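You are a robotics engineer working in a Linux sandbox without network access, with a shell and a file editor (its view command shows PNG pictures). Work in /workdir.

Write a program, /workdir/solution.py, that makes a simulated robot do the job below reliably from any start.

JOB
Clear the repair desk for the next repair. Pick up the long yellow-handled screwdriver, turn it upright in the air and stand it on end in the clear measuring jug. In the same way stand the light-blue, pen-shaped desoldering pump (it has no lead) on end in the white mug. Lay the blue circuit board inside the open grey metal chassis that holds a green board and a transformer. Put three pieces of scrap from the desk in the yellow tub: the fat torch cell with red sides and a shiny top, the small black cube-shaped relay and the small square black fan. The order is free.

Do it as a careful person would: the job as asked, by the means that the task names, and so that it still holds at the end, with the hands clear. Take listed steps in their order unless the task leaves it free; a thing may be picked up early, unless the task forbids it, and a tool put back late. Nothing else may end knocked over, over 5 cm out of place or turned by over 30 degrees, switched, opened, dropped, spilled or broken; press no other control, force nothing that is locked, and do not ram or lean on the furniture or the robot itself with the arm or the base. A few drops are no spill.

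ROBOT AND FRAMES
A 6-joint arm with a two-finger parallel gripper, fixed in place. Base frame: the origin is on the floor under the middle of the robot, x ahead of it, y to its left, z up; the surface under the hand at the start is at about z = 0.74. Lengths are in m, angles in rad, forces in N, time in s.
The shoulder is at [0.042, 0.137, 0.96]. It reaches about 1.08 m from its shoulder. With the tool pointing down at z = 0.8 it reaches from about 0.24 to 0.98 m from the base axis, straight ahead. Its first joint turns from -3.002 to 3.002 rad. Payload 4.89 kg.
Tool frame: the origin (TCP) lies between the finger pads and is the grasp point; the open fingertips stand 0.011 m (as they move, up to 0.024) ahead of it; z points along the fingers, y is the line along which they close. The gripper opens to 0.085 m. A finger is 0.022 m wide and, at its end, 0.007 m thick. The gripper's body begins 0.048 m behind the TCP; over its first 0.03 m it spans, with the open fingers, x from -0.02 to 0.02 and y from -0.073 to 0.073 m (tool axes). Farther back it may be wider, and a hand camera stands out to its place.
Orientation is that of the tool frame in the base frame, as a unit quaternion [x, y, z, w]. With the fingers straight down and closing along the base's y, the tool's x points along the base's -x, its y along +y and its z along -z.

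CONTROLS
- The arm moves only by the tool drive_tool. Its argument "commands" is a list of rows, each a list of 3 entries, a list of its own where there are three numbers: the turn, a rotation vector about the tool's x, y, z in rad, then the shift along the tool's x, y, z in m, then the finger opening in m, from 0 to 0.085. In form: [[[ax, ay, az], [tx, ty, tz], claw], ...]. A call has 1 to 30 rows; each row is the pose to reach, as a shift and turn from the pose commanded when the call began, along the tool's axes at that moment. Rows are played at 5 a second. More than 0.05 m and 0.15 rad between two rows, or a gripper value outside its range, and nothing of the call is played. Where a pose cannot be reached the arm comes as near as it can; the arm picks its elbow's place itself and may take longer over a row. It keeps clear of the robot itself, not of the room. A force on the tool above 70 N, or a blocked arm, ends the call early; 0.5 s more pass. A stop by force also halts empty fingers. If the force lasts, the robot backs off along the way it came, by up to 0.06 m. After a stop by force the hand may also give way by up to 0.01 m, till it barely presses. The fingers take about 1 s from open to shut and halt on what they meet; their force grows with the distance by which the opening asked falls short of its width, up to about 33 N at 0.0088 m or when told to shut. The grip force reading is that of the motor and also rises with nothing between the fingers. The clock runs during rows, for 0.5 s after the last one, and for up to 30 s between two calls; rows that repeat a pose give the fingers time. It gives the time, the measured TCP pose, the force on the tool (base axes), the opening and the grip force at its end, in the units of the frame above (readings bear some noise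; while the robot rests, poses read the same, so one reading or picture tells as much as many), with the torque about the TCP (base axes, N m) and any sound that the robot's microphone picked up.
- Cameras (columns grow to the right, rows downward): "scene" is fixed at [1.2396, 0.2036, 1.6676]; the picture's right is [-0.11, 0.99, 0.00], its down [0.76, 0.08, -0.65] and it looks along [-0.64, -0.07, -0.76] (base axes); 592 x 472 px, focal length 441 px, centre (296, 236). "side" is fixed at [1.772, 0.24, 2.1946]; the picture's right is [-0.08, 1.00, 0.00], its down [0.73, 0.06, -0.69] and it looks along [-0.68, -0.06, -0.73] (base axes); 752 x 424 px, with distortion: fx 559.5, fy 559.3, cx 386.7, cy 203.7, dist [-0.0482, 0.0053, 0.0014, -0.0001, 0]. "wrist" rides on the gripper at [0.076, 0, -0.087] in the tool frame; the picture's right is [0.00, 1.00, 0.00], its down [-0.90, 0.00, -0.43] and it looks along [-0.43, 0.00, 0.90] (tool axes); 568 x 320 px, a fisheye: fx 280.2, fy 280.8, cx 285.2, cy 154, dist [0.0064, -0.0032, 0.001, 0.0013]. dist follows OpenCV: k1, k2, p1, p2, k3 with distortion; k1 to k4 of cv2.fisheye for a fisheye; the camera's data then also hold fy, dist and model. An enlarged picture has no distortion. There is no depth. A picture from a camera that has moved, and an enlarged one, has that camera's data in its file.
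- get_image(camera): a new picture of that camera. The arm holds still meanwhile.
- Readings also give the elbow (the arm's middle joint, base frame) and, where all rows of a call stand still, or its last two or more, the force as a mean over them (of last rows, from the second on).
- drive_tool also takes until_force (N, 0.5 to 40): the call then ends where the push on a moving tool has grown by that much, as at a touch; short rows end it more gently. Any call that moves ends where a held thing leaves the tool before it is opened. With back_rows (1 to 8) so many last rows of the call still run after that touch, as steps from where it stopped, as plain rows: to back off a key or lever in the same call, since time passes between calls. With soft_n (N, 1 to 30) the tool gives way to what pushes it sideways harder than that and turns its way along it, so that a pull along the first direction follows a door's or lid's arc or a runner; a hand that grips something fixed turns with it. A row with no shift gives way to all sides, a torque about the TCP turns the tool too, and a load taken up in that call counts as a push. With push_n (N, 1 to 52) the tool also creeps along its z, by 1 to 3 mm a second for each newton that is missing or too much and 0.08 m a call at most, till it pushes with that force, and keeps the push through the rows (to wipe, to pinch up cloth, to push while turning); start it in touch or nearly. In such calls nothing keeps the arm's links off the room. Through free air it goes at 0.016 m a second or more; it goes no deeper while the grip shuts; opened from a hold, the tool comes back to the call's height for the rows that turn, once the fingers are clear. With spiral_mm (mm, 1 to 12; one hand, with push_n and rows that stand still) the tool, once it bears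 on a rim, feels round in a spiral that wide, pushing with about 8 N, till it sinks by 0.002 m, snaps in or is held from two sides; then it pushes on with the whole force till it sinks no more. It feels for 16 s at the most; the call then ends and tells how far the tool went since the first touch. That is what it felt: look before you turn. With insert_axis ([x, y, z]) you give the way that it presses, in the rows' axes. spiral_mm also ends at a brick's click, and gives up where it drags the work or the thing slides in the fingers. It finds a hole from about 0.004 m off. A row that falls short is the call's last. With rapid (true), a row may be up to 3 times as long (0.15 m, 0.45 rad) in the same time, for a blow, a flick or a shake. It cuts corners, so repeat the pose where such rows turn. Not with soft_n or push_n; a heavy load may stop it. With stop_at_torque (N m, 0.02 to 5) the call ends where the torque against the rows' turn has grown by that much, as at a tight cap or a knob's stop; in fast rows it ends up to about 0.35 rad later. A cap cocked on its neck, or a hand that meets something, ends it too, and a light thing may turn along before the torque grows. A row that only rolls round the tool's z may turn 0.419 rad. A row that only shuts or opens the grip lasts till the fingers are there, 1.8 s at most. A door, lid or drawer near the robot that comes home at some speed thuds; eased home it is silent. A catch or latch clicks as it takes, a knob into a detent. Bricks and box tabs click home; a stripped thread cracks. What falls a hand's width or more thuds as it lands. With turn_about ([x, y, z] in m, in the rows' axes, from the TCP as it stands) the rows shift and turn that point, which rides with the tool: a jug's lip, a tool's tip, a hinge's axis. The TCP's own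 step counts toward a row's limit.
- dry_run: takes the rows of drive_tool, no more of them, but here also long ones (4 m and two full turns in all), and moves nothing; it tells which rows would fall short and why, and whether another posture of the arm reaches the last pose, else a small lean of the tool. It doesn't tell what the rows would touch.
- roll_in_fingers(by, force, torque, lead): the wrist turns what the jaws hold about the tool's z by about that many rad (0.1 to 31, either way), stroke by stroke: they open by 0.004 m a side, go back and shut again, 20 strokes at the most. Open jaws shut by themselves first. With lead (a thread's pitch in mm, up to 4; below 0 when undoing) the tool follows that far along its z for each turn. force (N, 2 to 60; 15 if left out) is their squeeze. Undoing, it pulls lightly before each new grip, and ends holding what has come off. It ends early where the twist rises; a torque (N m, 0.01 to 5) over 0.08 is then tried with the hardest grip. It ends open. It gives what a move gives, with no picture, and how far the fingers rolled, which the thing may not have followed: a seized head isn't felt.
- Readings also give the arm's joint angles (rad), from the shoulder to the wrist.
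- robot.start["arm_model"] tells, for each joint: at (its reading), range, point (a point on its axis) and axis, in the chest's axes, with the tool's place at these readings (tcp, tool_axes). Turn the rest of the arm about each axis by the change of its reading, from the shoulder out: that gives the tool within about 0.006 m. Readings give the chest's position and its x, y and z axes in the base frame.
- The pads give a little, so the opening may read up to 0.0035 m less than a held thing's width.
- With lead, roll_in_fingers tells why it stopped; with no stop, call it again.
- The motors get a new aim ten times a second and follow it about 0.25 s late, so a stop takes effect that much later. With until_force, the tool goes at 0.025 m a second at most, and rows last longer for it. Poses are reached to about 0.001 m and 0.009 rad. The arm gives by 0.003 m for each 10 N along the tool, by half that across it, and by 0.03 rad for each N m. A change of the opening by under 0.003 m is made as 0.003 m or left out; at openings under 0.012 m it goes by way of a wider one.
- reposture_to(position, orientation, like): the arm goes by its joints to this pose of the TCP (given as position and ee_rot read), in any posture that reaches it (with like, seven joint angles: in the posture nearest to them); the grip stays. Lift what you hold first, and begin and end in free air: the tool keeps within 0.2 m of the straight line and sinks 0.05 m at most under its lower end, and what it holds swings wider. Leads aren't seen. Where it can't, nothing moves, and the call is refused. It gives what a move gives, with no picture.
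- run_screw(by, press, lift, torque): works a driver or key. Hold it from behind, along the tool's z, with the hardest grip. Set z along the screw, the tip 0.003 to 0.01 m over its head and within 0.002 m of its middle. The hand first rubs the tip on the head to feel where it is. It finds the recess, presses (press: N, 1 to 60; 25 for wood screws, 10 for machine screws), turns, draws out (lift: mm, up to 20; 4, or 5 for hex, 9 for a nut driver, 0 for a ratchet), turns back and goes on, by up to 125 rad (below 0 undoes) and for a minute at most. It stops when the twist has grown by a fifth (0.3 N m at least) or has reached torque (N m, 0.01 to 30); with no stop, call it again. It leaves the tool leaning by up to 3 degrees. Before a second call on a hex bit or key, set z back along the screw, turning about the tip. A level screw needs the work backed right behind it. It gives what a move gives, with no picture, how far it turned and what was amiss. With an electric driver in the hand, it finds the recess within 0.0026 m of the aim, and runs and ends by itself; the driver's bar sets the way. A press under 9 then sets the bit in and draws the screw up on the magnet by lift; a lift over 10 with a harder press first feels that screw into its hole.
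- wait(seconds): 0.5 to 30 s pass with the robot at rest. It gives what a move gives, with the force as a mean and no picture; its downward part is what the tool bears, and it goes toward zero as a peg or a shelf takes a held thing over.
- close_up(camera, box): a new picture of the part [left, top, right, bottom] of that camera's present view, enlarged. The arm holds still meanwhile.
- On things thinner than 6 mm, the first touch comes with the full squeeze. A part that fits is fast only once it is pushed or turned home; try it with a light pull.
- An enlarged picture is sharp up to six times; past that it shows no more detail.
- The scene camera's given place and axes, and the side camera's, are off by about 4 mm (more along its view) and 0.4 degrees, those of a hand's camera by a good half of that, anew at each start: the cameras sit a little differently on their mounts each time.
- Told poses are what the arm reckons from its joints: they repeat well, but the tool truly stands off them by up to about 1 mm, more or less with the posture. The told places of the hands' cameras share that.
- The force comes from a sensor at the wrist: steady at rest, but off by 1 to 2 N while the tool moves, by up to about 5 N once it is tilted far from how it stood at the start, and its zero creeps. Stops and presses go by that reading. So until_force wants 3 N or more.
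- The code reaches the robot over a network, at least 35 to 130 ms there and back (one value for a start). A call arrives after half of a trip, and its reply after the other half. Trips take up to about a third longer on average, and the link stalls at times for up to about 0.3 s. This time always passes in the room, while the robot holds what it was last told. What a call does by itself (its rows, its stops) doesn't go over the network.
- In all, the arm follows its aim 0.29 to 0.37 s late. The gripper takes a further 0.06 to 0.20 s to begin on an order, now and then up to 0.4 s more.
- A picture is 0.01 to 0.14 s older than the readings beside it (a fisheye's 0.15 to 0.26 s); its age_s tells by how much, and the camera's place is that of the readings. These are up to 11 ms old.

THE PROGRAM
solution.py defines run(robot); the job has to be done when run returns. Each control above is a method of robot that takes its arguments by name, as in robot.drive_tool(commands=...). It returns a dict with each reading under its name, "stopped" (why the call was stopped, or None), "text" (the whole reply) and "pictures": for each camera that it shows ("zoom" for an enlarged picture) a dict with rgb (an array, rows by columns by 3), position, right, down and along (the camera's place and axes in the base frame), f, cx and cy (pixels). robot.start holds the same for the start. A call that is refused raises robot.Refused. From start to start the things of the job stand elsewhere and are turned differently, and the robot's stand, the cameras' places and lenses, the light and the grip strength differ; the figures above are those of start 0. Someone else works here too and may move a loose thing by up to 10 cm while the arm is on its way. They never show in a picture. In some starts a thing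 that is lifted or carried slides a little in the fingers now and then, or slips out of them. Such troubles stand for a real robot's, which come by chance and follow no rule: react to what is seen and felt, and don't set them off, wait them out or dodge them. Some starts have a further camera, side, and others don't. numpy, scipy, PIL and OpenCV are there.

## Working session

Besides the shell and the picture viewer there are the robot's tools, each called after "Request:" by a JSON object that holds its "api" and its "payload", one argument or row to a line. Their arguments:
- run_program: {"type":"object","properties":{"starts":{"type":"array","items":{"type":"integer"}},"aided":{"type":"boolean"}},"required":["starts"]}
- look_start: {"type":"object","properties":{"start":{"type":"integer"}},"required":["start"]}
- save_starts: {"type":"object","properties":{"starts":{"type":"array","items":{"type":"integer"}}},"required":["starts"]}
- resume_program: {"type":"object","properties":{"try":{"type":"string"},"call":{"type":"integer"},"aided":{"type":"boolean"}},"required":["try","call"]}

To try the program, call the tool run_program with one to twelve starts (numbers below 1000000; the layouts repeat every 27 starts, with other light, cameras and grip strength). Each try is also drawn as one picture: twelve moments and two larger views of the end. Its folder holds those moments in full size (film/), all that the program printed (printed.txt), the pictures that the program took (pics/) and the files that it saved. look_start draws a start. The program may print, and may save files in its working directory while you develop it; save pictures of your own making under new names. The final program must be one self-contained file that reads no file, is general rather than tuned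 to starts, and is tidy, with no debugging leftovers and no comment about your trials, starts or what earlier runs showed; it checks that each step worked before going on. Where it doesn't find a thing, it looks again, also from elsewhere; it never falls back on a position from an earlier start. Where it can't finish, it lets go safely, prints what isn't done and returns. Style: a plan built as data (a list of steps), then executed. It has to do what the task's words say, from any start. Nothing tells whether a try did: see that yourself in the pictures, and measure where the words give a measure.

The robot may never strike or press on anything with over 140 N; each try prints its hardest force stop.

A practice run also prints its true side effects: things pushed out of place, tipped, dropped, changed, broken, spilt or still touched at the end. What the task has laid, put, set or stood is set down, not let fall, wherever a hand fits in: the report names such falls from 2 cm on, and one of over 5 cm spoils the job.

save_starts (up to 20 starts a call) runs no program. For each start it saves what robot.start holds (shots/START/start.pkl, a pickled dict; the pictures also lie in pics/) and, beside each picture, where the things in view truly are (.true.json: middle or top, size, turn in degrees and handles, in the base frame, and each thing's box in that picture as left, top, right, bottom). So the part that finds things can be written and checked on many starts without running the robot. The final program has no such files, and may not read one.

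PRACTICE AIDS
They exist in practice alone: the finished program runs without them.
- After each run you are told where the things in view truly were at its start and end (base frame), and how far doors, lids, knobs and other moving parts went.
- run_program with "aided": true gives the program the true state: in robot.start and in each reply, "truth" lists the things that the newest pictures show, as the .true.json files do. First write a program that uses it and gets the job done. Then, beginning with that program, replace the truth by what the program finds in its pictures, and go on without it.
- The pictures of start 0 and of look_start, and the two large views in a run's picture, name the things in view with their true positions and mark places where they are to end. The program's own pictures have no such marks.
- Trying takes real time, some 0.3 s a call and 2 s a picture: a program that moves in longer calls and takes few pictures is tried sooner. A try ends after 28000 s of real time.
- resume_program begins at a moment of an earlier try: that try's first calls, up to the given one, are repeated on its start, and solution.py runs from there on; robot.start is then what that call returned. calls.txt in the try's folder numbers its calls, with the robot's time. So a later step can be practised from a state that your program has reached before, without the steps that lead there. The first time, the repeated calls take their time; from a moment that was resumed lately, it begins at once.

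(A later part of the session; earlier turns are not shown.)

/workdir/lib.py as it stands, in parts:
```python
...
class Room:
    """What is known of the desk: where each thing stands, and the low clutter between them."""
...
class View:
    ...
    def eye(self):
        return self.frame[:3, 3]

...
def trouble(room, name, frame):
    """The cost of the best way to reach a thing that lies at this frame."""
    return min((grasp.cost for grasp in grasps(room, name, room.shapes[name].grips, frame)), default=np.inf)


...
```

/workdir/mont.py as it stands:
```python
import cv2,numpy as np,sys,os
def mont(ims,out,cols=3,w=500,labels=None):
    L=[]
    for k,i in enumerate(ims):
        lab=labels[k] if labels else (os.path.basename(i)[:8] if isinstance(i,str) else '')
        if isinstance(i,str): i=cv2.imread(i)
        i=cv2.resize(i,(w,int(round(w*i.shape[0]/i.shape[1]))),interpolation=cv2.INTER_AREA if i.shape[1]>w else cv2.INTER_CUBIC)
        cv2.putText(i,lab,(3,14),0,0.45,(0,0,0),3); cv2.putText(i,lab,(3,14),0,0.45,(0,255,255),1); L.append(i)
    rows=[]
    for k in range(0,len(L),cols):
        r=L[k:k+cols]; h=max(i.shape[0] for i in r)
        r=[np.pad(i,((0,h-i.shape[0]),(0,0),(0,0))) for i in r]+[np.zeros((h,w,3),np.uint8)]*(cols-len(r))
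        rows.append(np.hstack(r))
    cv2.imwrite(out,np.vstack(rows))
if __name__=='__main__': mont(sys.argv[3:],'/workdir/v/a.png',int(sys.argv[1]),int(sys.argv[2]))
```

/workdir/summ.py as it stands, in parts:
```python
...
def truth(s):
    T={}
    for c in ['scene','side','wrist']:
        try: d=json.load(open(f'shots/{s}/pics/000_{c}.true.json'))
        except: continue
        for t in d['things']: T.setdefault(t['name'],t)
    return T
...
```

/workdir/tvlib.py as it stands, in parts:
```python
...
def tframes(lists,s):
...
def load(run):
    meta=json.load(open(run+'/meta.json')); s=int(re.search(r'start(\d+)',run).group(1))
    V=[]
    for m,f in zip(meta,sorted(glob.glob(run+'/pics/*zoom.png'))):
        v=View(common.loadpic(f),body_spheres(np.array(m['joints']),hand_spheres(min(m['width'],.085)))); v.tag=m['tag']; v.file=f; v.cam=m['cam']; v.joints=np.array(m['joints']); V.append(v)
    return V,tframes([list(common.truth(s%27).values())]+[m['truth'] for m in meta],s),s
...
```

```bash
cd /workdir && cat src/j_look.py src/z_dev.py
```

```text
# ---------------------------------------------------------------- looking

SEEN, SURE = 0.35, 0.52


class Scout:
    """Keeps the picture of the room up to date, moving the hand's camera to where it sees best."""

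    def __init__(self, hand, room):
        self.hand, self.room, self.desk = hand, room, None
        self.wrist_shift = self.scene_shift = np.eye(4)
        self.overview = View(hand.robot.start['pictures']['scene'], np.zeros((0, 4)))

    def wrist_view(self):
        rows, columns = self.hand.robot.start['pictures']['wrist']['rgb'].shape[:2]
        view = self.hand.view('wrist', ((columns - rows) / 2, 0, (columns + rows) / 2, rows))
        view.frame = view.frame @ self.wrist_shift
        return view

    def scene_views(self, points):
        """The fixed camera's view round these points, if it has one."""
        spots, size = self.overview.pixels(points), np.array(self.overview.free.shape[::-1])
        low, high = np.maximum(spots.min(0) - 25, 0), np.minimum(spots.max(0) + 25, size)
        if (high - low).min() < 40:
            return []
        view = self.hand.view('scene', (*low, *high))
        view.frame = self.scene_shift @ view.frame
        return [view]

    def sweep(self):
        """Views of the whole desk by the hand's camera and by the fixed one."""
        desk = self.desk or Desk([self.overview])
        postures, wrist = survey_postures(desk), []
        for joints in postures[::1 if self.hand.joints[0] < postures[:, 0].mean() else -1]:
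            with suppress(Blocked):
                self.hand.go(joints)
                wrist.append(self.wrist_view())
        points = desk.points[desk.beyond < 0.1]
        spots = self.overview.pixels(points)
        quarter = (spots > np.median(spots, 0)) @ (1, 2)
        return wrist, [view for k in np.unique(quarter) for view in self.scene_views(points[quarter == k])]

    def survey(self):
        """Find everything: the things of the job, the tall fixtures and the clutter between them."""
        hand, where = self.hand, self.room.where
        hand.glide(at(0, 0, HIGH - hand.aim[2, 3]) @ hand.aim, 0.035)
        wrist, scene = self.sweep()
        self.align_wrist(wrist)
        self.desk = Desk(wrist + scene)
        self.locate(('tub', 'chassis', 'mug', 'screwdriver', 'pump'), wrist)
        self.align_scene(scene)
        self.locate((*FIXTURES, 'jug', 'board', 'cell', 'fan', 'relay'), wrist + scene)
        for name, turns in (('lamp', 72), ('steam cleaner', 2)):
            if name in where:
                frames = where[name] @ turn('z', round_angles(turns))
                where[name] = frames[np.argmax(frames[:, :3, 0] @ (where[name][:3, 3] - self.desk.middle))]
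        self.room.clutter = Clutter(wrist + scene, self.desk, self.room.solids())
        dump('survey', self)  # DEV

    def align_wrist(self, views):
        """Shift the hand's camera so that it sees the finger pads where they are."""
        def judge(frames, blur):
            return sum(view.agreement(PADS, view.frame @ inverse(CAMERA) @ frames, blur)[0] for view in views)

        for view in views:
            view.free = np.ones_like(view.free)
        if views:
            seen_at = climb(judge, np.eye(4), (0.004, 0.004, 0.004, 0, 0, 0), PADS.radius, 0.0003, 60)[0]
            self.wrist_shift = inverse(seen_at @ CAMERA) @ CAMERA
            note('wrist shift', self.wrist_shift[:3, 3] * 1000, judge(seen_at[None], 0.0003) / len(views))  # DEV
        for view in views:
            view.frame = view.frame @ self.wrist_shift

    def align_scene(self, views):
        """Shift the fixed camera so that it sees the things where the hand's camera found them."""
        solids, middle = self.room.solids(), pose(self.desk.middle)

        def judge(frames, blur):
            return sum(score(shape, views, frames @ inverse(middle) @ frame, blur) for shape, frame in solids)

        if solids and views:
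            self.scene_shift = middle @ inverse(climb(judge, middle, (0.008, 0.008, 0.002, 0, 0, 0.004), 0.6, 0.002)[0])
        for view in views:
            view.frame = self.scene_shift @ view.frame

    def locate(self, names, views):
        for name in names:
            for frame, _, _ in self.candidates(name, views)[:1]:
                self.room.where[name] = frame

    def matches(self, name, views, ground, finest):
        """The frame, score and shape of each match, the best first; a thing that was upset may lie on its side or on others."""
        shapes = [SHAPES[name]] + (TOPPLED.get(name, []) if name in self.room.upset else [])
        found = [(frame, mark, shape) for shape in shapes for frame, mark in search(shape, views, ground, finest)]
        found.sort(key=itemgetter(1), reverse=True)
        for frame, _, shape in found[:3] if name in self.room.upset and len(views) > 1 else ():
            judge = partial(score, shape, views, least_sight=1.5)
            propped, mark = climb(judge, at(0, 0, 0.012) @ frame, (0.012, 0.012, 0.015, 0.3, 0.3, 0.2), shape.radius, finest, 80)
            found.append((propped, mark - 0.06, shape))
        found.sort(key=itemgetter(1), reverse=True)
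        return [match for k, match in enumerate(found) if all(apart(match[0], better[0]) > 0.02 for better in found[:k])]

    def candidates(self, name, views):
        """Where on the whole desk the thing may be, the likeliest match first."""
        others = [solid for solid in self.room.solids((name,)) if not (solid[0].floor and name in self.room.upset)]
        views = [view.without(others + self.hand.carried()) for view in views]
        found = self.matches(name, views, self.desk.ground(0.25 if name in FIXTURES else 0.04), 0.002)
        note('cand', name, [(f[:2, 3], m) for f, m, _ in found[:3]])  # DEV
        return [match for match in found if match[1] > 0.2]

    def look_at(self, name, earlier):
        for joints in look_postures(self.room, name, self.hand.joints, self.hand.spheres(), earlier)[:3]:
            with suppress(Blocked):
                self.hand.go(joints)
                return [self.wrist_view()]
        return []

    def unhidden(self, name, views):
        return [view.without(self.hand.carried() + self.room.in_front(name, view.eye)) for view in views]

    def look_near(self, name, radius):
        """Look for a thing round its last known place, from up to three sides; True once it is surely seen."""
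        room, views = self.room, []
        for needed in (SURE + 0.04, SURE - 0.04, SURE - 0.08):
            views += self.unhidden(name, self.look_at(name, views))
            found = self.matches(name, views, self.desk.ground(2.0, room.where[name][:3, 3], radius), 0.0012)
            note('near', name, len(views), [(f[:2, 3], m) for f, m, _ in found[:2]])  # DEV
            if found and found[0][1] > needed:
                frame, _, room.shapes[name] = found[0]
                far = apart(frame, room.where[name]) > 0.04
                room.move(name, frame)
                return not far or self.look_near(name, 0.035)
        return False

    def inspect(self, name):
        """Find out exactly where a thing is, over the whole desk if need be."""
        room, last = self.room, self.room.where.get(name)
        if last is not None and self.look_near(name, 0.16):
            return
        if last is not None:
            room.move(name, last)
        found = self.candidates(name, sum(self.sweep(), []))[:3]
        for frame, _, _ in found:
            room.move(name, frame)
            if self.look_near(name, 0.07):
                return
        if found:
            room.move(name, found[0][0])
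        raise Setback(f'the {name} is not to be found')

    def track(self, name, views):
        """Correct a thing's place a little from the first view that takes it in; False if it is no longer there."""
        shape, frame = self.room.shapes[name], self.room.where[name]
        sights = [view.agreement(shape, frame[None], 0.002)[2][0] for view in self.unhidden(name, views)]
        views = [view for view, sight in zip(views, sights) if sight > 0.3][:1]
        if not views:
            note('track', name, 'unseen', sights)  # DEV
            return True
        found, mark = max((climb(partial(score, shape, views), frame, (doubt, doubt, 0, 0, 0, 10 * doubt * bool(shape.symmetry)),
                                 shape.radius, 0.001) for doubt in (0.002, 0.01)), key=itemgetter(1))
        note('track', name, sights, (found - frame)[:2, 3] * 1000, mark)  # DEV
        if mark > SEEN and apart(views[0].frame, frame) < 0.6:
            self.room.move(name, found)
        return mark > SEEN and apart(found, frame) < 0.009

    def fit_load(self, views):
        """Correct how the held thing sits in the fingers; returns how far that moved any point of it."""
        hand = self.hand
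        (shape, before), tool = hand.carried()[0], hand.measured

        def judge(tools, blur):
            unlikely = 10 * apart(tools, tool) + 0.3 * length(turn_vector(inverse(tool) @ tools))
            return score(shape, views, tools @ hand.held, blur) - unlikely

        found, mark = max((climb(judge, tool, doubt * np.array([0.003, 0.0002, 0.003, 0.01, 0.06, 0.01]),
                                 2 * shape.radius, 0.001, 60) for doubt in (1, 4)), key=itemgetter(1))
        note('load', hand.load, (inverse(tool) @ found)[:3, 3] * 1000, turn_vector(inverse(tool) @ found), mark, judge(tool[None], 0.001)[0], hand.width)  # DEV
        if mark > max(SEEN, judge(tool[None], 0.001)[0] + 0.08):
            hand.held = inverse(tool) @ found @ hand.held
        return length(placed(tool @ hand.held, shape.corners) - placed(before, shape.corners)).max()



import json, pickle, time
META, T0 = [], time.process_time()
def fmt(x):
    if isinstance(x, (list, tuple, np.ndarray)): return '[' + ' '.join(fmt(y) for y in x) + ']'
    return ('%.3f' % x if abs(x) < 3 else '%.1f' % x) if isinstance(x, (float, np.floating)) else str(x)
def note(*a):
    with open('log.txt', 'a') as f: f.write('%d #%d ' % (time.process_time() - T0, len(META) - 1) + ' '.join(fmt(x) for x in a) + '\n')
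def shot_taken(cam, hand, reply):
    META.append(dict(tag='', cam=cam, t=hand.reading['t'], joints=hand.joints.tolist(), width=hand.width, truth=reply.get('truth', []), load=hand.load,
                     where={k: v.tolist() for k, v in {**hand.room.where, **{hand.load: f for _, f in hand.carried()}}.items()}))
    json.dump(META, open('meta.json', 'w'))
def dump(tag, scout):
    np.savez_compressed('clutter.npz', h=(scout.room.clutter.gaps == 0).sum(-1).astype(np.uint8), origin=scout.room.clutter.origin, shift=scout.scene_shift)
def carry_log(hand, poses):
    if hand.load:
        with open('carry.txt', 'a') as f: f.write(json.dumps([hand.load, placed(np.array(poses) @ hand.held, hand.room.shapes[hand.load].middle).round(3).tolist()]) + '\n')
def variant(robot):
    global LEAN
    LEAN = (0.05, 0.1, 0.15)[int(robot.start['pictures']['scene']['rgb'].sum()) % 3]
    note('LEAN', LEAN)
```

```bash
cd /workdir && cat src/k_work.py; cat lg.py; cat show.py; cat tvlib.py
```

```text
# ---------------------------------------------------------------- doing the job

class Worker:
    """Carries out the steps of the plan, checking each move by sight and touch."""

    def __init__(self, robot):
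        self.room = Room()
        self.hand = Hand(robot, self.room)
        self.scout = Scout(self.hand, self.room)
        self.tried, self.slid, self.taken_at = [], set(), None
        self.rest = joints_for(at(0, 0, HIGH - self.hand.aim[2, 3]) @ self.hand.aim)

    def choose_grasp(self, step):
        """The best grasp with which the thing can also be set down in its place; None if there is none."""
        room, tried, best = self.room, [], (None, np.inf)
        frame = room.where[step.thing]

        def cost(grasp):
            tool = frame @ grasp.tool
            again = sum(np.abs(tool - other).max() < 0.2 and apart(tool, other) < 0.02 for other in self.tried)
            return grasp.cost + 0.6 * again + 0.15 * joint_span(self.hand.joints, joints_for(tool))

        choices = [(cost(grasp), grasp) for grasp in grasps(room, step.thing, room.shapes[step.thing].grips, frame)]
        for effort, grasp in sorted(choices, key=itemgetter(0)):
            held = inverse(grasp.tool)
            kind = np.r_[held[:3, 2], 5 * held[:3, 3], 40 * grasp.width]
            if effort + 0.2 * len(tried) > best[1]:
                break
            if all(length(kind - other) > 0.22 for other in tried):
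                tried.append(kind)
                placing = step.placing(room, held, grasp.width, joints_for(frame @ grasp.tool))
                note('  grasp', held[:3, 2], grasp.opening, effort, placing and placing.cost)  # DEV
                if placing:
                    best = min(best, (grasp, effort + max(placing.cost - 1.7, 0)), key=itemgetter(1))
        return best[0]

    @contextmanager
    def holding(self, name, grasp):
        """Bring the fingers round a thing, watching that it stays where it is, and shut them; back off afterwards."""
        hand, target = self.hand, self.room.where[name] @ grasp.tool
        self.tried.append(target)
        hand.grip(grasp.opening)
        hand.go(joints_for(target @ at(0, 0, -BACK_OFF)))
        try:
            for back in (0.03, 0.0, None):
                if not self.scout.track(name, [self.scout.wrist_view()]):
                    raise Setback(f'the {name} has been moved')
                if back is not None and hand.feel_towards(self.room.where[name] @ grasp.tool @ at(0, 0, -back)) > 0.007:
                    raise Setback(f'the fingers met something on the way to the {name}')
            if grasp.width:
                hand.grip(0)
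                note('shut', name, hand.width, hand.reading['contact_force'])  # DEV
                if abs(hand.width - grasp.width) > 0.005 + 0.14 * grasp.width:
                    self.room.upset.add(name)
                    raise Setback(f'the fingers did not close on the {name}')
            yield
        finally:
            if not hand.load:
                hand.grip(grasp.opening)
            hand.glide(hand.aim @ at(0, 0, (target - hand.aim)[2, 3] / target[2, 2] - BACK_OFF), 0.01)

    def ease(self, name, cost, distances, spins):
        """If reaching a thing costs too much, slide it by one of the distances and spins; tells whether that was done."""
        hand = self.hand
        way = best_slide(self.room, self.scout.desk, name, cost - 0.7, distances, spins) if cost > 2 else None
        if way is None:
            return False
        grasp, motion, place = way
        note('SLIDE', name, cost, grasp.cost, (place - self.room.where[name])[:2, 3])  # DEV
        with self.holding(name, grasp):
            self.slid.add(name)
            hand.glide(at(0, 0, 0.001 if grasp.width else -0.001) @ hand.aim)
            hand.glide(hand.aim @ motion, 0.005, until_force=12.0)
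            note('slid', hand.reading['contact_force'])  # DEV
            self.room.move(name, place)
        self.scout.inspect(name)
        return True

    def pick_up(self, step):
        name = step.thing
        self.scout.inspect(step.into)
        if step.into not in self.slid:
            self.ease(step.into, trouble(self.room, step.into, self.room.where[step.into]), (NUDGE,), (0.0,))
        self.scout.inspect(name)
        grasp = self.choose_grasp(step)
        if self.ease(name, grasp.cost if grasp else np.inf, (0.045, 0.09), (0.0, -0.4, 0.4)):
            grasp = self.choose_grasp(step)
        if grasp is None:
            raise Setback(f'the hand has no room to take the {name}')
        with self.holding(name, grasp):
            self.taken_at = self.hand.aim
            self.hand.take(name)

    def bring_over(self, step):
        """Carry the thing over its place, seeing how it sits in the hand and whether the container is still there."""
        hand, room, scout, placing = self.hand, self.room, self.scout, None
        for _ in range(7):
            views = [scout.wrist_view()]
            if isinstance(step, Stand):
                solids = hand.carried() + [(room.shapes[step.into], room.where[step.into])] * bool(placing)
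                views += scout.scene_views(np.concatenate([placed(frame, shape.corners) for shape, frame in solids]))
            slid = scout.fit_load(views)
            if placing and not scout.track(step.into, views):
                scout.inspect(step.into)
            elif placing and slid < 0.005:
                return placing
            placing = step.placing(room, hand.held, hand.width, hand.joints)
            if placing is None:
                break
            note('placing', placing.cost, placing.down[:3, 3], placing.down[2, :3], placing.further, self.tool_for(step, placing.down)[2, :3])  # DEV
            hand.go(joints_for(self.tool_for(step, placing.over)))
        raise Setback(f'the hand cannot bring the {step.thing} into the {step.into}')

    def tool_for(self, step, spot, higher=0.0):
        """The tool's pose that puts the held thing at this spot of its container."""
        return at(0, 0, higher) @ self.room.where[step.into] @ spot @ inverse(self.hand.held)

    def lower(self, step, placing):
        """Lower the thing till it touches; returns how far above its planned place it is, or None if that went wrong."""
        hand = self.hand
        hand.glide(self.tool_for(step, placing.over))
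        over = hand.aim
        short = hand.feel_towards(self.tool_for(step, placing.down, -placing.further)) - placing.further
        note('down', short, hand.reading['contact_force'])  # DEV
        if short < 0.012 and self.scout.track(step.into, [self.scout.wrist_view()]):
            return short
        hand.glide(over)
        return None

    def set_down(self, step):
        hand = self.hand
        for _ in range(3):
            placing = self.bring_over(step)
            short = self.lower(step, placing)
            if short is not None:
                break
            self.scout.inspect(step.into)
        else:
            raise Setback(f'the {step.thing} does not go into the {step.into}')
        if placing.leant is None:
            hand.let_go(step.play)
            hand.glide(at(0, 0, 0.09) @ hand.aim, 0.01)
        else:
            hand.glide(self.tool_for(step, placing.leant, short + 0.001), 0.004)
            hand.let_go(step.play)
            hand.glide(hand.aim @ at(0, 0, -BACK_OFF), 0.01)

    def is_done(self, step):
        """Look, from up to three sides, whether the thing is in its container as the step asks."""
        room, scout = self.room, self.scout
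        shape, box, frame = room.shapes[step.thing], room.shapes[step.into], room.where.get(step.into)
        if frame is None or step.thing not in room.where:
            return False
        if np.any(np.abs((inverse(frame) @ room.where[step.thing])[:2, 3]) > box.half[:2] + 0.01):
            return False
        views, poses = [scout.wrist_view()], step.resting_poses(room)
        poses = frame @ poses[step.fulfilled(room, poses)]
        while len(poses):
            if box.parts[0].wall:
                views[-1].without([(box, frame)], [(box.rim, frame)])
            judge = partial(score, shape, views[-1:], least_sight=0.5)
            found, mark = max((climb(judge, start, [0.002] * 3 + [0.04] * 3, shape.radius, 0.0012)
                               for start in poses[np.argsort(-judge(poses, 0.002))[:3]]), key=itemgetter(1))
            note('done?', step.thing, mark, (inverse(frame) @ found)[:3, 3], found[2, :3])  # DEV
            if mark > SEEN + 0.05 and step.fulfilled(room, inverse(frame) @ found):
                room.where[step.thing], room.inside[step.thing] = found, step.into
                return True
            more = scout.look_at(step.thing, views) if len(views) < 3 else []
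            if not more:
                break
            views += more
        return False

    def put_back(self):
        """Set the held thing down where it was taken or, failing that, right below the hand."""
        hand = self.hand
        with suppress(Setback):
            hand.go(joints_for(self.taken_at @ at(0, 0, -BACK_OFF)))
            hand.feel_towards(self.taken_at)
        for shape, frame in hand.carried():
            with suppress(Setback):
                hand.feel_towards(at(0, 0, DESK - placed(frame, shape.corners)[:, 2].min()) @ hand.aim)
                hand.let_go(0.006)
                hand.glide(hand.aim @ at(0, 0, -BACK_OFF))

    def attempt(self, step):
        """Try a step once; returns what went wrong, or None."""
        try:
            if self.room.clutter is None:
                self.scout.survey()
            if not self.is_done(step):
                self.pick_up(step)
                self.set_down(step)
                if not self.is_done(step):
                    raise Setback(f'the {step.thing} is not seen in the {step.into}')
        except Setback as setback:
            note('SETBACK', self.hand.reading['t'], setback)  # DEV
            if self.hand.load:
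                self.put_back()
            return setback
        note('DONE', step.thing, self.hand.reading['t'])  # DEV
        return None

    def withdraw(self):
        with suppress(Setback):
            self.hand.go(self.rest)


PLAN = [
    Lay('board', 'chassis', level=3.0),
    Lay('fan', 'tub', aside=1.5),
    Lay('cell', 'tub', level=10.0),
    Lay('relay', 'tub'),
    Stand('screwdriver', 'jug'),
    Stand('pump', 'mug'),
]


def run(robot):
    variant(robot)  # DEV
    worker, undone = Worker(robot), dict.fromkeys(PLAN)
    for tries in (4, 2):
        for step in list(undone):
            for _ in range(tries):
                undone[step] = worker.attempt(step)
                if undone[step] is None:
                    del undone[step]
                    break
    worker.withdraw()
    worker.scout.scene_views(worker.scout.desk.points[worker.scout.desk.beyond < 0])  # DEV
    for step, setback in undone.items():
        print(f'Not done: the {step.thing} is not in the {step.into} ({setback}).')
import sys,re,glob
# lg.py RUNPREFIX [-v]: only unusual lines
V='-v' in sys.argv
for r in sorted(sum([glob.glob('runs/'+a+'*') if '_' not in a else ['runs/'+a.replace('_','_start')] for a in sys.argv[1:] if a!='-v'],[])):
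    out=[];done=[]
    for l in open(f'{r}/log.txt'):
        w=l.split(); k=w[2]; B=re.findall(r'\[([^\[\]]*)\]',l); marks=[float(x) for x in re.findall(r'\] (-?\d\.\d+)\]',l)]
        if k=='LEAN': head='== '+r[5:]+' lean '+w[3]; continue
        if k=='wrist' and float(B[1])>.5: continue
        if k=='cand' and marks and marks[0]>.38 and (len(marks)<2 or marks[1]<marks[0]-.1): continue
        if k=='track' and ('unseen' in l or float(w[-1])>0.44 and max(abs(float(x)) for x in B[1].split())<5): continue
        if k=='near' and marks and marks[0]>.5: continue
        if not V:
            if k=='grasp' and w[-1]!='None' and float(w[-1])<2.2 and float(w[-2])<2: continue
            if k=='shut' and max(abs(float(x)) for x in B[0].split())<8: continue
            if k=='load' and (float(w[-3])<float(w[-2])+.08 and float(w[-2])>.4): continue
            if k=='placing' and float(w[3])<2.2: continue
            if k=='stop' and 'as much as was ask' in l and max(abs(float(x)) for x in B[0].split())<8: continue
            if k=='down' and float(w[3])<.006: continue
            if k=='done?' and float(w[4])>.45: continue
            if k=='DONE': done.append(w[3][:2]+str(int(float(w[4])))); continue
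        out.append(re.sub(r'(?<!\d)0\.','.',' '.join(w[1:]).replace('stopped in row','row').replace('the force on the tool changed by as much as was ask','force').replace('; the commanded pose is',''))[:150])
    print(head,' '.join(done)); print('\n'.join(out))
# show.py size cols run:k:name[:pad[:next]] ...
from tvlib import *
size,cols=int(sys.argv[1]),int(sys.argv[2]); ims=[]
for a in sys.argv[3:]:
    a=a.split(':'); r=a[0].split('_'); v,m=one(r[0]+'_start'+r[1],int(a[1])); k=int(a[1])
    if len(a)>2: im=overlay(v,SHAPES[a[2]],[np.array(m[j]['where'][a[2]]) for j in (k,min(k+1,len(m)-1))],float(a[3]) if len(a)>3 else 1.6,size)
    else: im=cv2.resize(v.rgb[...,::-1],(size,size),interpolation=cv2.INTER_AREA)
    im=(255*(im/255)**.8).astype(np.uint8); cv2.putText(im,':'.join(a[:2]),(3,14),0,.45,(0,255,255),1); ims.append(im)
ims+=[0*ims[0]]*(-len(ims)%cols)
cv2.imwrite('v/a.png',np.vstack([np.hstack(ims[i:i+cols]) for i in range(0,len(ims),cols)]))
import json,glob,time,sys,re
import numpy as np,cv2
from lib import *
import common
from mont import mont
TN={'cell':'red torch cell','tub':'flat cell tub','screwdriver':'blunt flat screwdriver','jug':'jug','pump':'desoldering pump','mug':'test mug','board':'circuit board','chassis':'open receiver chassis','relay':'relay','fan':'salvaged fan'}
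def deskpose(s):
    f=common.frame(s)
    R,t=f if f else (np.eye(3),np.array([0,.1,0]))
    return pose(t,R)
def tframes(lists,s):
    T={};Y={}
    for L in lists:
        for t in L:
            if t['name']=='relay' and t['size'][2]<0.02: continue
            if 'centre' in t: Y.setdefault(t['name'],t.get('yaw',0))
            if t['name'] not in T or ('top' in t and 'top' not in T[t['name']]): T[t['name']]=t
    F={}
    for n,tn in TN.items():
        if tn in T:
            t=T[tn]; c=t.get('top',t.get('centre')); F[n]=on_desk(c[0],c[1],np.radians(Y.get(tn,t['yaw'])))
            if 'top' not in t and n=='mug': F[n]=F[n]@at(-.017,0)
    D=deskpose(s)
    F['lamp']=D@on_desk(.648,-.283,-1.23);F['steam cleaner']=D@on_desk(.859,-.308,-np.pi/2);F['cabinet']=D@on_desk(.929,.383,np.pi/2)
    return F
def load(run):
    meta=json.load(open(run+'/meta.json')); s=int(re.search(r'start(\d+)',run).group(1))
    V=[]
    for m,f in zip(meta,sorted(glob.glob(run+'/pics/*zoom.png'))):
        v=View(common.loadpic(f),body_spheres(np.array(m['joints']),hand_spheres(min(m['width'],.085)))); v.tag=m['tag']; v.file=f; v.cam=m['cam']; v.joints=np.array(m['joints']); V.append(v)
    return V,tframes([list(common.truth(s%27).values())]+[m['truth'] for m in meta],s),s
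def overlay(v,shape,frames,pad=1.5,size=300,cols=[(0,0,255),(0,255,0),(255,0,255)]):
    c=v.pixels(shape.corners,frames[0]); m=(c.min(0)+c.max(0))/2; h=min(400,np.ptp(c,axis=0).max()/2*pad)
    if h==400: m=np.array(v.rgb.shape[1::-1])/2; h=300
    k=size/2/h; M=np.array([[k,0,size/2-k*m[0]],[0,k,size/2-k*m[1]]])
    im=v.rgb[...,::-1].copy(); im[v.free==0,1]//=2
    im=cv2.warpAffine(im,M,(size,size),flags=cv2.INTER_CUBIC)
    p,r,a,b,cr,_=shape.edges
    for F,col in zip(frames,cols):
        e=placed(inverse(F),v.eye); fa,fb=((e-p)*a).sum(1)>0,((e-p)*b).sum(1)>0
        ok=(fa!=fb)|((cr>0)&(fa|shape.clear))
        for q in v.pixels(p[ok],F):
            q=M@np.r_[q,1]
            if np.abs(q).max()<5000: cv2.circle(im,(int(q[0]*8),int(q[1]*8)),8,col,-1,cv2.LINE_AA,3)
    return im
RUNS=sorted(glob.glob('runs/006*'))+['runs/005_start25']
def views_of(shape, views, frame):
    return [view for view in views if view.free[view.cells(view.pixels(shape.edges[0], frame))].mean() > 0.12]


def one(run,k):
    run=run if run.startswith('runs') else 'runs/'+run
    m=json.load(open(run+'/meta.json')); f=sorted(glob.glob(run+'/pics/*zoom.png'))[k]
    v=View(common.loadpic(f),body_spheres(np.array(m[k]['joints']),hand_spheres(min(m[k]['width'],.085))))
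    if m[k]['cam']=='wrist':
        sh=re.search(r'wrist shift \[(.*?)\]',open(run+'/log.txt').read()).group(1)
        v.frame=v.frame@pose(np.array(sh.split(),float)/1000)
    else: v.frame=np.load(run+'/clutter.npz')['shift']@v.frame
    return v,m
```

```bash
cd /workdir && python3 - <<'E'
import json,numpy as np
m=json.load(open('runs/015_start52/meta.json'))
last=None
for k,x in enumerate(m):
    for t in x['truth']:
        if t['name']=='flat cell tub':
            c=t.get('top',t.get('centre'))
            s=(k,round(x['t']),x['load'],np.round(c,3).tolist(),round(t.get('yaw',0)), 'top' in t, np.round(np.array(x['where'].get('tub',np.eye(4)))[:2,3],3).tolist())
            if last is None or np.abs(np.array(c[:2])-last).max()>.0015: print(s)
            last=np.array(c[:2])
E
python3 lg.py 015_52 -v | sed -n 1,70p; cat runs/015_start52/printed.txt | tail -20; ls runs/015_start52
```

```text
(0, 5, None, [0.892, 0.25, 0.78], 137, False, [0.0, 0.0])
(27, 135, None, [0.836, 0.26, 0.78], 136, False, [0.891, 0.251])
(53, 284, 'relay', [0.822, 0.265, 0.78], 138, False, [0.836, 0.262])
(57, 307, 'relay', [0.811, 0.268, 0.78], 140, False, [0.823, 0.266])
(61, 327, 'relay', [0.804, 0.266, 0.78], 142, False, [0.812, 0.269])
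(62, 331, None, [0.805, 0.268, 0.78], 142, False, [0.805, 0.267])
== 015_start52 lean 0.150 
#15 cand cabinet [[[.704 .868] .230] [[.504 .960] .217] [[.418 1.046] .211]]
#18 grasp [-.000 .000 -1.000] .082 .055 .648
#21 shut board .054 [.000 -1.000 3.8]
#22 load board [-.195 -.580 -.241] [.050 -.010 -.000] .545 .405 .054
#22 placing .658 [.073 -.047 .008] [.067 .040 .997] .014 [-.054 .093 -.994]
#23 load board [.111 -.247 .172] [.025 -.018 .009] .570 .557 .054
#23 stop 113.1 row 22: force [.000 -.100 .500] [.431 .063 .774] .054
#23 down .002 [.000 -.100 .500]
#25 done? board .610 [.072 -.046 .004] [.046 -.090 .995]
#25 DONE board 117.5
#26 SLIDE tub 5.0 .613 [-.033 .019]
#27 track tub [.826] [-54.0 9.4] .810
#27 SETBACK 137.2 the tub has been moved
#29 grasp [-.247 -.000 -.969] .083 .282 2.915
#29 grasp [.247 .000 -.969] .083 .305 7.0
#29 grasp [-.478 .070 -.875] .083 .813 2.700
#29 grasp [.478 -.070 -.875] .083 .833 3.1
#32 shut fan .060 [-.600 -.200 3.9]
#33 load fan [-.361 -.187 .788] [-.003 -.006 .000] .590 .587 .060
#33 placing 3.5 [-.013 .002 .039] [-.019 -.132 .991] .000 [-.375 -.014 -.927]
#34 load fan [-.509 .335 1.073] [-.002 -.009 .085] .549 .461 .060
#34 down .000 [-.500 .000 -1.900]
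#36 done? fan .569 [-.013 .002 .005] [.017 .003 1.000]
#36 DONE fan 190.6
#38 grasp [-.000 .000 -1.000] .057 .082 2.874
#38 grasp [.247 .000 -.969] .057 .111 2.023
#41 shut cell .033 [.400 -.300 1.100]
#42 load cell [-.231 .445 .011] [-.006 -.007 .009] .533 .511 .033
#42 placing 2.422 [-.029 -.001 .033] [-.211 -.065 .975] .012 [.451 .022 -.892]
#43 load cell [-.137 -.135 .174] [.011 .005 -.011] .688 .677 .033
#43 stop 237.8 row 24: force [-.500 -.500 1.100] [.803 .291 .824] .033
#43 down -.005 [-.500 -.500 1.100]
#45 done? cell .559 [-.053 -.007 .004] [-.005 .072 .997]
#45 DONE cell 242.4
#47 grasp [-.125 -.000 -.992] .053 .225 2.604
#47 grasp [-.000 .000 -1.000] .046 .369 2.422
#47 grasp [-.247 -.070 -.967] .046 .586 2.132
#50 shut relay .022 [-.700 -.200 -.200]
#51 load relay [-1.276 -.978 .094] [-.004 .007 -.051] .571 .419 .022
#51 placing 2.155 [-.009 .012 .037] [.106 .027 .994] .008 [-.354 -.026 -.935]
#52 load relay [-.509 .509 .573] [-.027 -.005 -.002] .629 .487 .022
#52 stop 284.3 row 23: force [-1.300 -.900 .100] [.828 .279 .802] .022
#52 down -.006 [-1.300 -.900 .100]
#53 track tub [.632] [-9.6 4.9] .673
#55 load relay [1.034 1.651 3.7] [.071 -.018 -.026] .576 .286 .022
#55 placing 1.487 [-.010 .014 .030] [.016 .017 1.000] .006 [-.248 .008 -.969]
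#56 load relay [.401 2.103 1.251] [.041 -.020 .017] .617 .497 .022
#56 down -.006 [-.900 -.200 -1.000]
#57 track tub [.688] [-11.4 2.605] .632
#59 load relay [-.051 -.743 -.643] [.014 .003 .016] .647 .569 .022
#59 placing 1.461 [-.008 .013 .030] [-.008 -.020 1.000] .008 [-.208 .007 -.978]
#60 load relay [-.164 -.287 -.092] [.004 .007 .019] .697 .671 .022
#60 down -.008 [-.600 -.600 -.600]
#61 track tub [.651] [-6.3 -1.997] .599
#62 done? relay .670 [-.006 .018 .024] [.008 -.063 .998]
#62 DONE relay 330.9
#65 grasp [.479 .000 -.878] .047 .155 .088
#68 shut screwdriver .024 [.500 -.200 3.3]
#70 load screwdriver [1.300 .320 -2.065] [-.007 -.019 -.010] .590 .575 .024
#70 placing .097 [.009 .005 .105] [-1.000 .000 -.000] .012 [-.877 .002 -.480]
#72 load screwdriver [1.605 1.796 -3.9] [.003 -.002 -.010] .708 .435 .024
#72 stop 378.3 row 17: force [-1.400 -1.900 1.200] [.625 .457 .937] .024
#72 down .004 [-1.400 -1.900 1.200]
#74 done? screwdriver .800 [-.001 .001 .097] [-.838 .026 -.546]
#74 DONE screwdriver 386.4
#77 grasp [.644 .000 -.765] .043 .115 .131
#80 shut pump .020 [.900 -1.100 4.7]
#82 load pump [.250 2.360 .644] [.008 -.003 -.020] .729 .606 .020
#82 placing .137 [.006 -.007 .097] [-1.000 .000 -.000] .012 [-.761 .026 -.648]
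calls.txt
carry.txt
clutter.npz
film
film.png
log.txt
meta.json
pics
printed.txt
solution.py
```

```bash
cd /workdir && python3 show.py 380 3 015_52:26:tub:2 015_52:27:tub:2 015_52:52:tub:1.5 015_52:53:tub:1.5 015_52:56:tub:1.5 015_52:57:tub:1.5; grep -n "" runs/015_start52/calls.txt | sed -n 60,72p | cut -c1-220; python3 - <<'E'
import json,numpy as np,glob
for r in sorted(glob.glob('runs/01[25]_*')):
    m=json.load(open(r+'/meta.json')); last={}; out=[]
    for k,x in enumerate(m):
        for t in x['truth']:
            n=t['name']
            if 'centre' not in t or n not in('flat cell tub','jug','test mug','open receiver chassis'): continue
            c=np.array(t['centre'][:2])
            if n in last and np.linalg.norm(c-last[n])>.003: out.append('%s#%d:%dmm'%(n[-4:],k,1000*np.linalg.norm(c-last[n])))
            last[n]=c
    print(r[5:],' '.join(out))
E
```

```text
60:60 136.1 s drive_tool
61:61 137.2 s drive_tool
62:62 141.9 s drive_tool
63:63 146.0 s drive_tool
64:64 146.0 s close_up
65:65 149.6 s drive_tool
66:66 149.7 s close_up
67:67 157.1 s drive_tool
68:68 162.4 s drive_tool
69:69 162.5 s close_up
70:70 165.1 s drive_tool
71:71 165.1 s close_up
72:72 167.5 s drive_tool
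012_start0 
012_start1 
012_start25  tub#48:7mm  mug#158:3mm
012_start6 
015_start33 
015_start34 
015_start37 
015_start38 
015_start41 
015_start43 
015_start44 
015_start52  tub#27:56mm  tub#53:13mm  tub#57:11mm  tub#61:6mm
```

View /workdir/v/a.png

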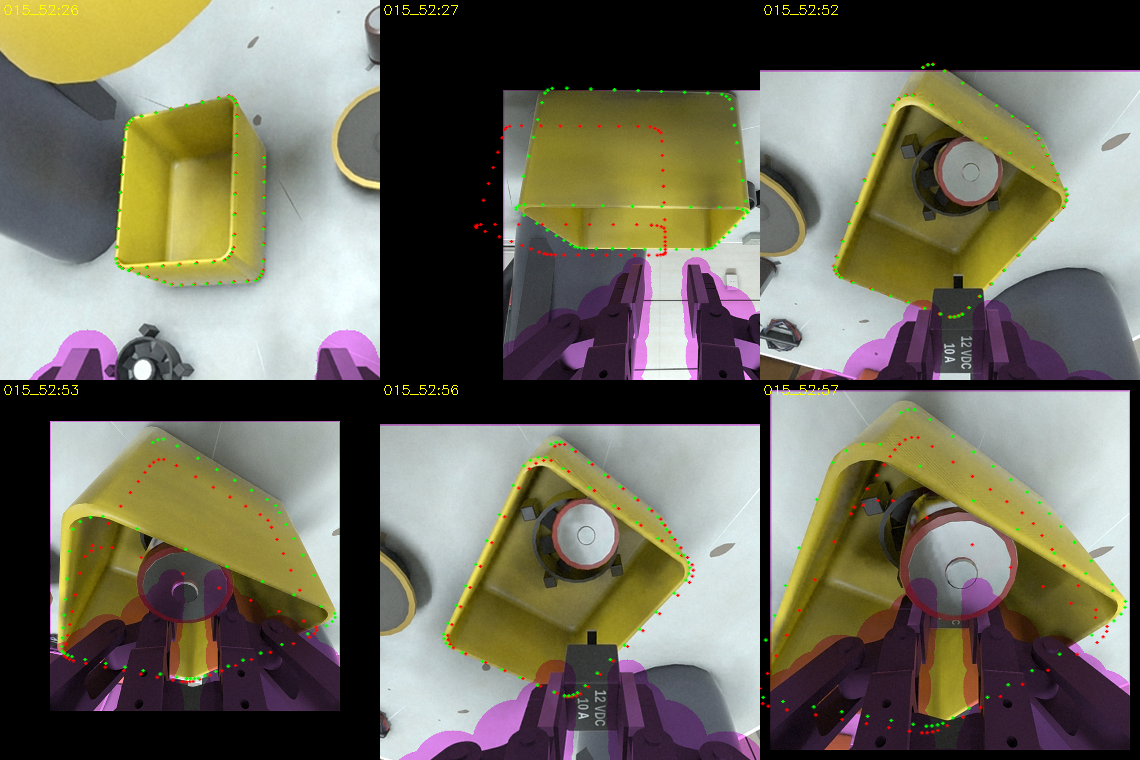

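```bash
cd /workdir && cat tp.py; sed -n 52,62p runs/015_start52/calls.txt; cp solution.py /tmp/sol_keep.py; cat > solution.py <<'E'
def run(robot):
    r = robot.get_image(camera='scene')
    print([(t['name'], t.get('centre')) for t in r.get('truth', []) if 'tub' in t['name'] or 'bin' in t['name']])
E
```

```text
from tvlib import *
import lib,types
lib.note=lambda *a:None
for s in (range(int(sys.argv[1][3]),27,2) if sys.argv[1][:3]=='all' else map(int,sys.argv[1].split(','))):
    room=Room(); room.where=tframes([list(common.truth(k).values()) for k in range(s%27,40,27)],s)
    st=common.start(s); J=joints_for(at(*st['position'][:2],1.2)@turn('y',np.pi))
    W=Worker.__new__(Worker); W.room=room; W.tried=[]; W.hand=types.SimpleNamespace(joints=J)
    out=[]; slid=set()
    def go(j,h):
        r=find_route(room,W.hand.joints,j,h)
        if r is None: return ' NOROUTE'
        W.hand.joints=j; return ''
    for step in PLAN:
        if step.thing not in room.where or step.into not in room.where: continue
        t=time.time(); L=look_postures(room,step.thing,W.hand.joints,hand_spheres(.06),[]); x=go(L[0],hand_spheres(.06)) if len(L) else ' NOLOOK'
        for n,d,sp in ((step.into,(NUDGE,),(0.,)),(step.thing,(.045,.09),(0,-.4,.4))):
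            if n==step.thing: g=W.choose_grasp(step); c=g.cost if g else np.inf
            else: c=0 if n in slid else trouble(room,n,room.where[n])
            way=best_slide(room,types.SimpleNamespace(bears=lambda p:(np.abs(placed(inverse(deskpose(s)),p)[:,0]-.59)<.41).all()),n,c-.7,d,sp) if c>2 else None
            if way:
                x+=go(joints_for(room.where[n]@way[0].tool@at(0,0,-BACK_OFF)),hand_spheres(way[0].opening)); room.move(n,way[2]); x+=' SLIDE(%s %.1f %.2f>%.2f)'%(n,way[0].cost,way[0].tool[2,2],way[1][2,2]); slid.add(n)
                if n==step.thing: g=W.choose_grasp(step)
        if g is None: out.append('**'+step.thing+' no grasp'); del room.where[step.thing]; continue
        T=room.where[step.thing]@g.tool; x+=go(joints_for(T@at(0,0,-BACK_OFF)),hand_spheres(g.opening))
        sh=SHAPES[step.thing]; gap=room.clearance(joints_for(T@at(0,0,-np.linspace(0,BACK_OFF,5))),hand_spheres(g.opening),(step.thing,),True).min()
        del room.where[step.thing]; p=step.placing(room,inverse(g.tool),g.width,joints_for(T))
        if p is None: out.append('**'+step.thing+' no place'); continue
        x+=go(joints_for(room.where[step.into]@p.over@g.tool),with_load(hand_spheres(g.width),sh,inverse(g.tool)))
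        out.append('%s %.1f t%.0f'%(step.thing[:2],g.cost,np.degrees(np.arccos(-T[2,2]*.99999)))+(' GAP%.0f'%(gap*1e3) if gap<.010 else '')+' %.1f'%p.cost+(' f%.0f'%(1e3*(placed(p.down,sh.middle)[2]-.004-sh.middle[2]-p.further)) if p.leant is None else '')+x+(' %.0fs'%(time.time()-t))*(time.time()-t>12))
        room.where[step.thing]=room.where[step.into]@(p.leant if p.leant is not None else at(*p.down[:2,3],.004 if p.down[2,3]<.02 or step.thing=='fan' else .024)@turn('z',np.arctan2(p.down[1,0],p.down[0,0])))
    print(s,'; '.join(out),flush=True)
52 117.5 s drive_tool
53 117.5 s close_up
54 122.5 s drive_tool
55 122.5 s close_up
56 127.1 s drive_tool
57 131.2 s drive_tool
58 134.9 s drive_tool
59 134.9 s close_up
60 136.1 s drive_tool
61 137.2 s drive_tool
62 141.9 s drive_tool
```

Request:
{"api": "resume_program", "payload": {
  "try": "015_start52",
  "call": 62,
  "aided": true
}}

```text
start 52: the program ran to its end; ended at 142 s after 1 calls; force stops 0; side effects: none; picture: runs/016_start52/film.png
truly, at the start (base frame, m): red torch cell middle [0.188, 0.434, 0.771], turned 115.0 degrees; flat cell tub middle [0.892, 0.25, 0.78], turned 137.0 degrees; blunt flat screwdriver middle [0.254, 0.339, 0.75], turned -135.0 degrees; jug top [0.638, 0.452, 0.744], turned -45.0 degrees; desoldering pump middle [0.053, 0.536, 0.75], turned -137.0 degrees; test mug top [0.373, 0.256, 0.747], turned -31.0 degrees; circuit board middle [0.706, 0.257, 0.747], turned 157.0 degrees; open receiver chassis middle [0.513, 0.089, 0.772], turned -130.0 degrees; relay middle [0.715, 0.633, 0.752], turned 136.0 degrees; salvaged fan middle [0.824, 0.387, 0.75], turned -175.0 degrees; yellow clamp lamp top switch middle [0.869, 0.184, 1.153], turned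 to -0.0 degrees (shut 0.0, open 44.0); test mug middle [0.389, 0.247, 0.787], turned -31.0 degrees; ring choke middle [0.693, 0.045, 0.747], turned 139.0 degrees
truly, at the end (base frame, m): red torch cell middle [0.188, 0.434, 0.771], turned 115.0 degrees; flat cell tub middle [0.836, 0.26, 0.78], turned 136.0 degrees; blunt flat screwdriver middle [0.254, 0.339, 0.75], turned -135.0 degrees; jug top [0.638, 0.452, 0.744], turned -45.0 degrees; desoldering pump middle [0.053, 0.536, 0.75], turned -137.0 degrees; test mug top [0.373, 0.256, 0.747], turned -31.0 degrees; circuit board middle [0.429, 0.064, 0.751], turned 147.0 degrees; open receiver chassis middle [0.513, 0.089, 0.772], turned -130.0 degrees; relay middle [0.715, 0.633, 0.752], turned 136.0 degrees; salvaged fan middle [0.824, 0.387, 0.75], turned -175.0 degrees; speaker driver middle [0.814, 0.112, 0.757], turned -84.0 degrees; second salvaged fan rotor middle [0.824, 0.387, 0.751], turned to -0.0 degrees (shut 0.0, open 360.0); yellow clamp lamp top switch middle [0.869, 0.184, 1.153], turned to -0.0 degrees (shut 0.0, open 44.0); ring choke middle [0.693, 0.045, 0.747], turned 139.0 degrees; measuring jug middle [0.648, 0.442, 0.812], turned -45.0 degrees; thick copper wire spool middle [0.806, 0.005, 0.77], turned 4.0 degrees
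truly, parts that move: yellow clamp lamp top switch turns from 0 (shut) to 44 (open) degrees: -0 at the start, -0 to -0 on the way, -0 at the end; capacitor tester test button slides from 0 (shut) to 3 (open) mm: -0 at the start, -0 to -0 on the way, -0 at the end; remote tester power switch turns from 0 (shut) to 44 (open) degrees: -0 at the start, -0 to -0 on the way, -0 at the end; second salvaged fan rotor turns from 0 (shut) to 360 (open) degrees: -0 at the start, -0 to -0 on the way, -0 at the end
[('flat cell tub', [0.836, 0.26, 0.78])]
```

```bash
cd /workdir && cp /tmp/sol_keep.py solution.py && export OMP_NUM_THREADS=1 && python3 - <<'E'
from tvlib import *
import lib
for s in range(27):
    room=Room(); room.where=tframes([list(common.truth(k).values()) for k in range(s%27,40,27)],s)
    if 'tub' in room.where: print(s,'%.2f'%trouble(room,'tub',room.where['tub']),end='; ')
E
sed 's/else: c=0 if n in slid else trouble(room,n,room.where\[n\])/else: c=0/' tp.py > tp2.py
```

```text
0 0.00; 1 0.00; 2 0.00; 3 0.00; 4 0.00; 5 0.00; 6 0.00; 7 0.00; 8 0.00; 9 0.00; 10 0.00; 11 0.00; 12 0.00; 13 0.00; 14 0.00; 15 0.00; 16 0.00; 17 0.35; 18 0.09; 19 0.00; 20 0.00; 21 0.00; 22 0.00; 23 0.00; 24 0.00; 25 5.05; 26 0.00; 
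```

```bash
cd /workdir && export OMP_NUM_THREADS=1 && (time python3 tp2.py 25,25 & python3 tp.py 25; wait)
```

```text
25 bo 0.0 t0 0.7 f-3; fa 0.7 t29 3.0 f38 SLIDE(tub 0.6 -0.64>1.00) 15s; ce 0.0 t0 2.2 f16; re 0.1 t7 3.8 f27; sc 0.0 t46 0.1; pu 0.0 t46 0.1
25 bo 0.0 t0 0.7 f-3; fa 0.7 t29 6.1 f20; ce 0.2 t29 1.8 f17; **relay no place; sc 0.0 t46 0.1; pu 0.0 t46 0.1
25 bo 0.0 t0 0.6 f-6; fa 0.7 t29 5.8 f44; ce 0.2 t29 2.8 f34; **relay no place; sc 0.0 t46 0.1; pu 0.0 t46 0.1
real	1m6.076s
user	1m3.114s
sys	0m2.135s
```

```bash
cd /workdir && grep -h -E "(near|cand|track) (jug|mug)" runs/015_start43/log.txt runs/015_start44/log.txt | cut -d' ' -f2- | sed 's/0\././g' | cut -c1-80 | head -50
```

```text
#15 cand mug [[[.353 .071] .564] [[.525 -.412] .231] [[.603 -.343] .197]]
#15 cand jug [[[.721 .017] .482]]
#63 near jug 1 [[[.720 .018] .495]]
#64 near jug 2 [[[.721 .018] .470]]
#65 near jug 3 [[[.721 .018] .425]]
#81 cand jug [[[.721 .017] .494]]
#82 near jug 1 [[[.720 .016] .480]]
#83 near jug 2 [[[.720 .017] .443]]
#84 near jug 3 [[[.720 .017] .432]]
#85 near jug 1 [[[.720 .017] .452] [[.656 -.124] .271]]
#86 near jug 2 [[[.722 .015] .436]]
#87 near jug 3 [[[.720 .016] .425]]
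#103 cand jug [[[.721 .017] .500]]
#104 near jug 1 [[[.721 .019] .505]]
#105 near jug 2 [[[.721 .019] .440]]
#106 near jug 3 [[[.721 .019] .429]]
#107 near jug 1 [[[.723 .016] .474]]
#108 near jug 2 [[[.723 .016] .439] [[.681 .124] .211]]
#109 near jug 3 [[[.722 .016] .411]]
#125 cand jug [[[.721 .017] .498]]
#126 near jug 1 [[[.723 .017] .457]]
#127 near jug 2 [[[.722 .018] .448]]
#128 near jug 3 [[[.722 .018] .428]]
#129 near jug 1 [[[.721 .017] .451]]
#130 near jug 2 [[[.722 .016] .439]]
#131 near jug 3 [[[.722 .016] .441]]
#139 track jug [.000 .991] [-1.952 1.503] .515
#140 track jug [.518] [2.270 .442] .619
#142 near mug 1 [[[.350 .070] .534]]
#143 near mug 2 [[[.351 .070] .548]]
#151 track mug [.009 1.000] [1.735 1.159] .590
#152 track mug unseen [.017]
#15 cand mug [[[.273 .197] .428]]
#15 cand jug [[[.567 .449] .453]]
#58 near jug 1 [[[.565 .449] .484]]
#59 near jug 2 [[[.565 .449] .444]]
#60 near jug 3 [[[.565 .453] .473]]
#68 track jug [.173 .986] [1.260 -4.4] .570
#70 track jug [.348 .990] [.139 -3.9] .362
#71 track jug [.797] [-.277 1.162] .635
#73 near mug 1 [[[.271 .198] .416]]
#74 near mug 2 [[[.272 .195] .449]]
#75 near mug 3 [[[.272 .195] .390]]
#91 cand mug [[[.273 .196] .437]]
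#92 near mug 1 [[[.273 .195] .404]]
#93 near mug 2 [[[.273 .195] .443]]
#94 near mug 3 [[[.272 .194] .387]]
#95 near mug 1 [[[.270 .197] .454] [[.362 .100] .307]]
#96 near mug 2 [[[.270 .197] .417] [[.354 .105] .248]]
#97 near mug 3 [[[.269 .197] .377]]
```

```bash
cd /workdir && python3 show.py 330 3 015_43:63:jug:1.3 015_43:64:jug:1.3 015_43:65:jug:1.3 015_44:73:mug:1.3 015_44:74:mug:1.3 015_44:75:mug:1.3
```

```text
(no output)
```

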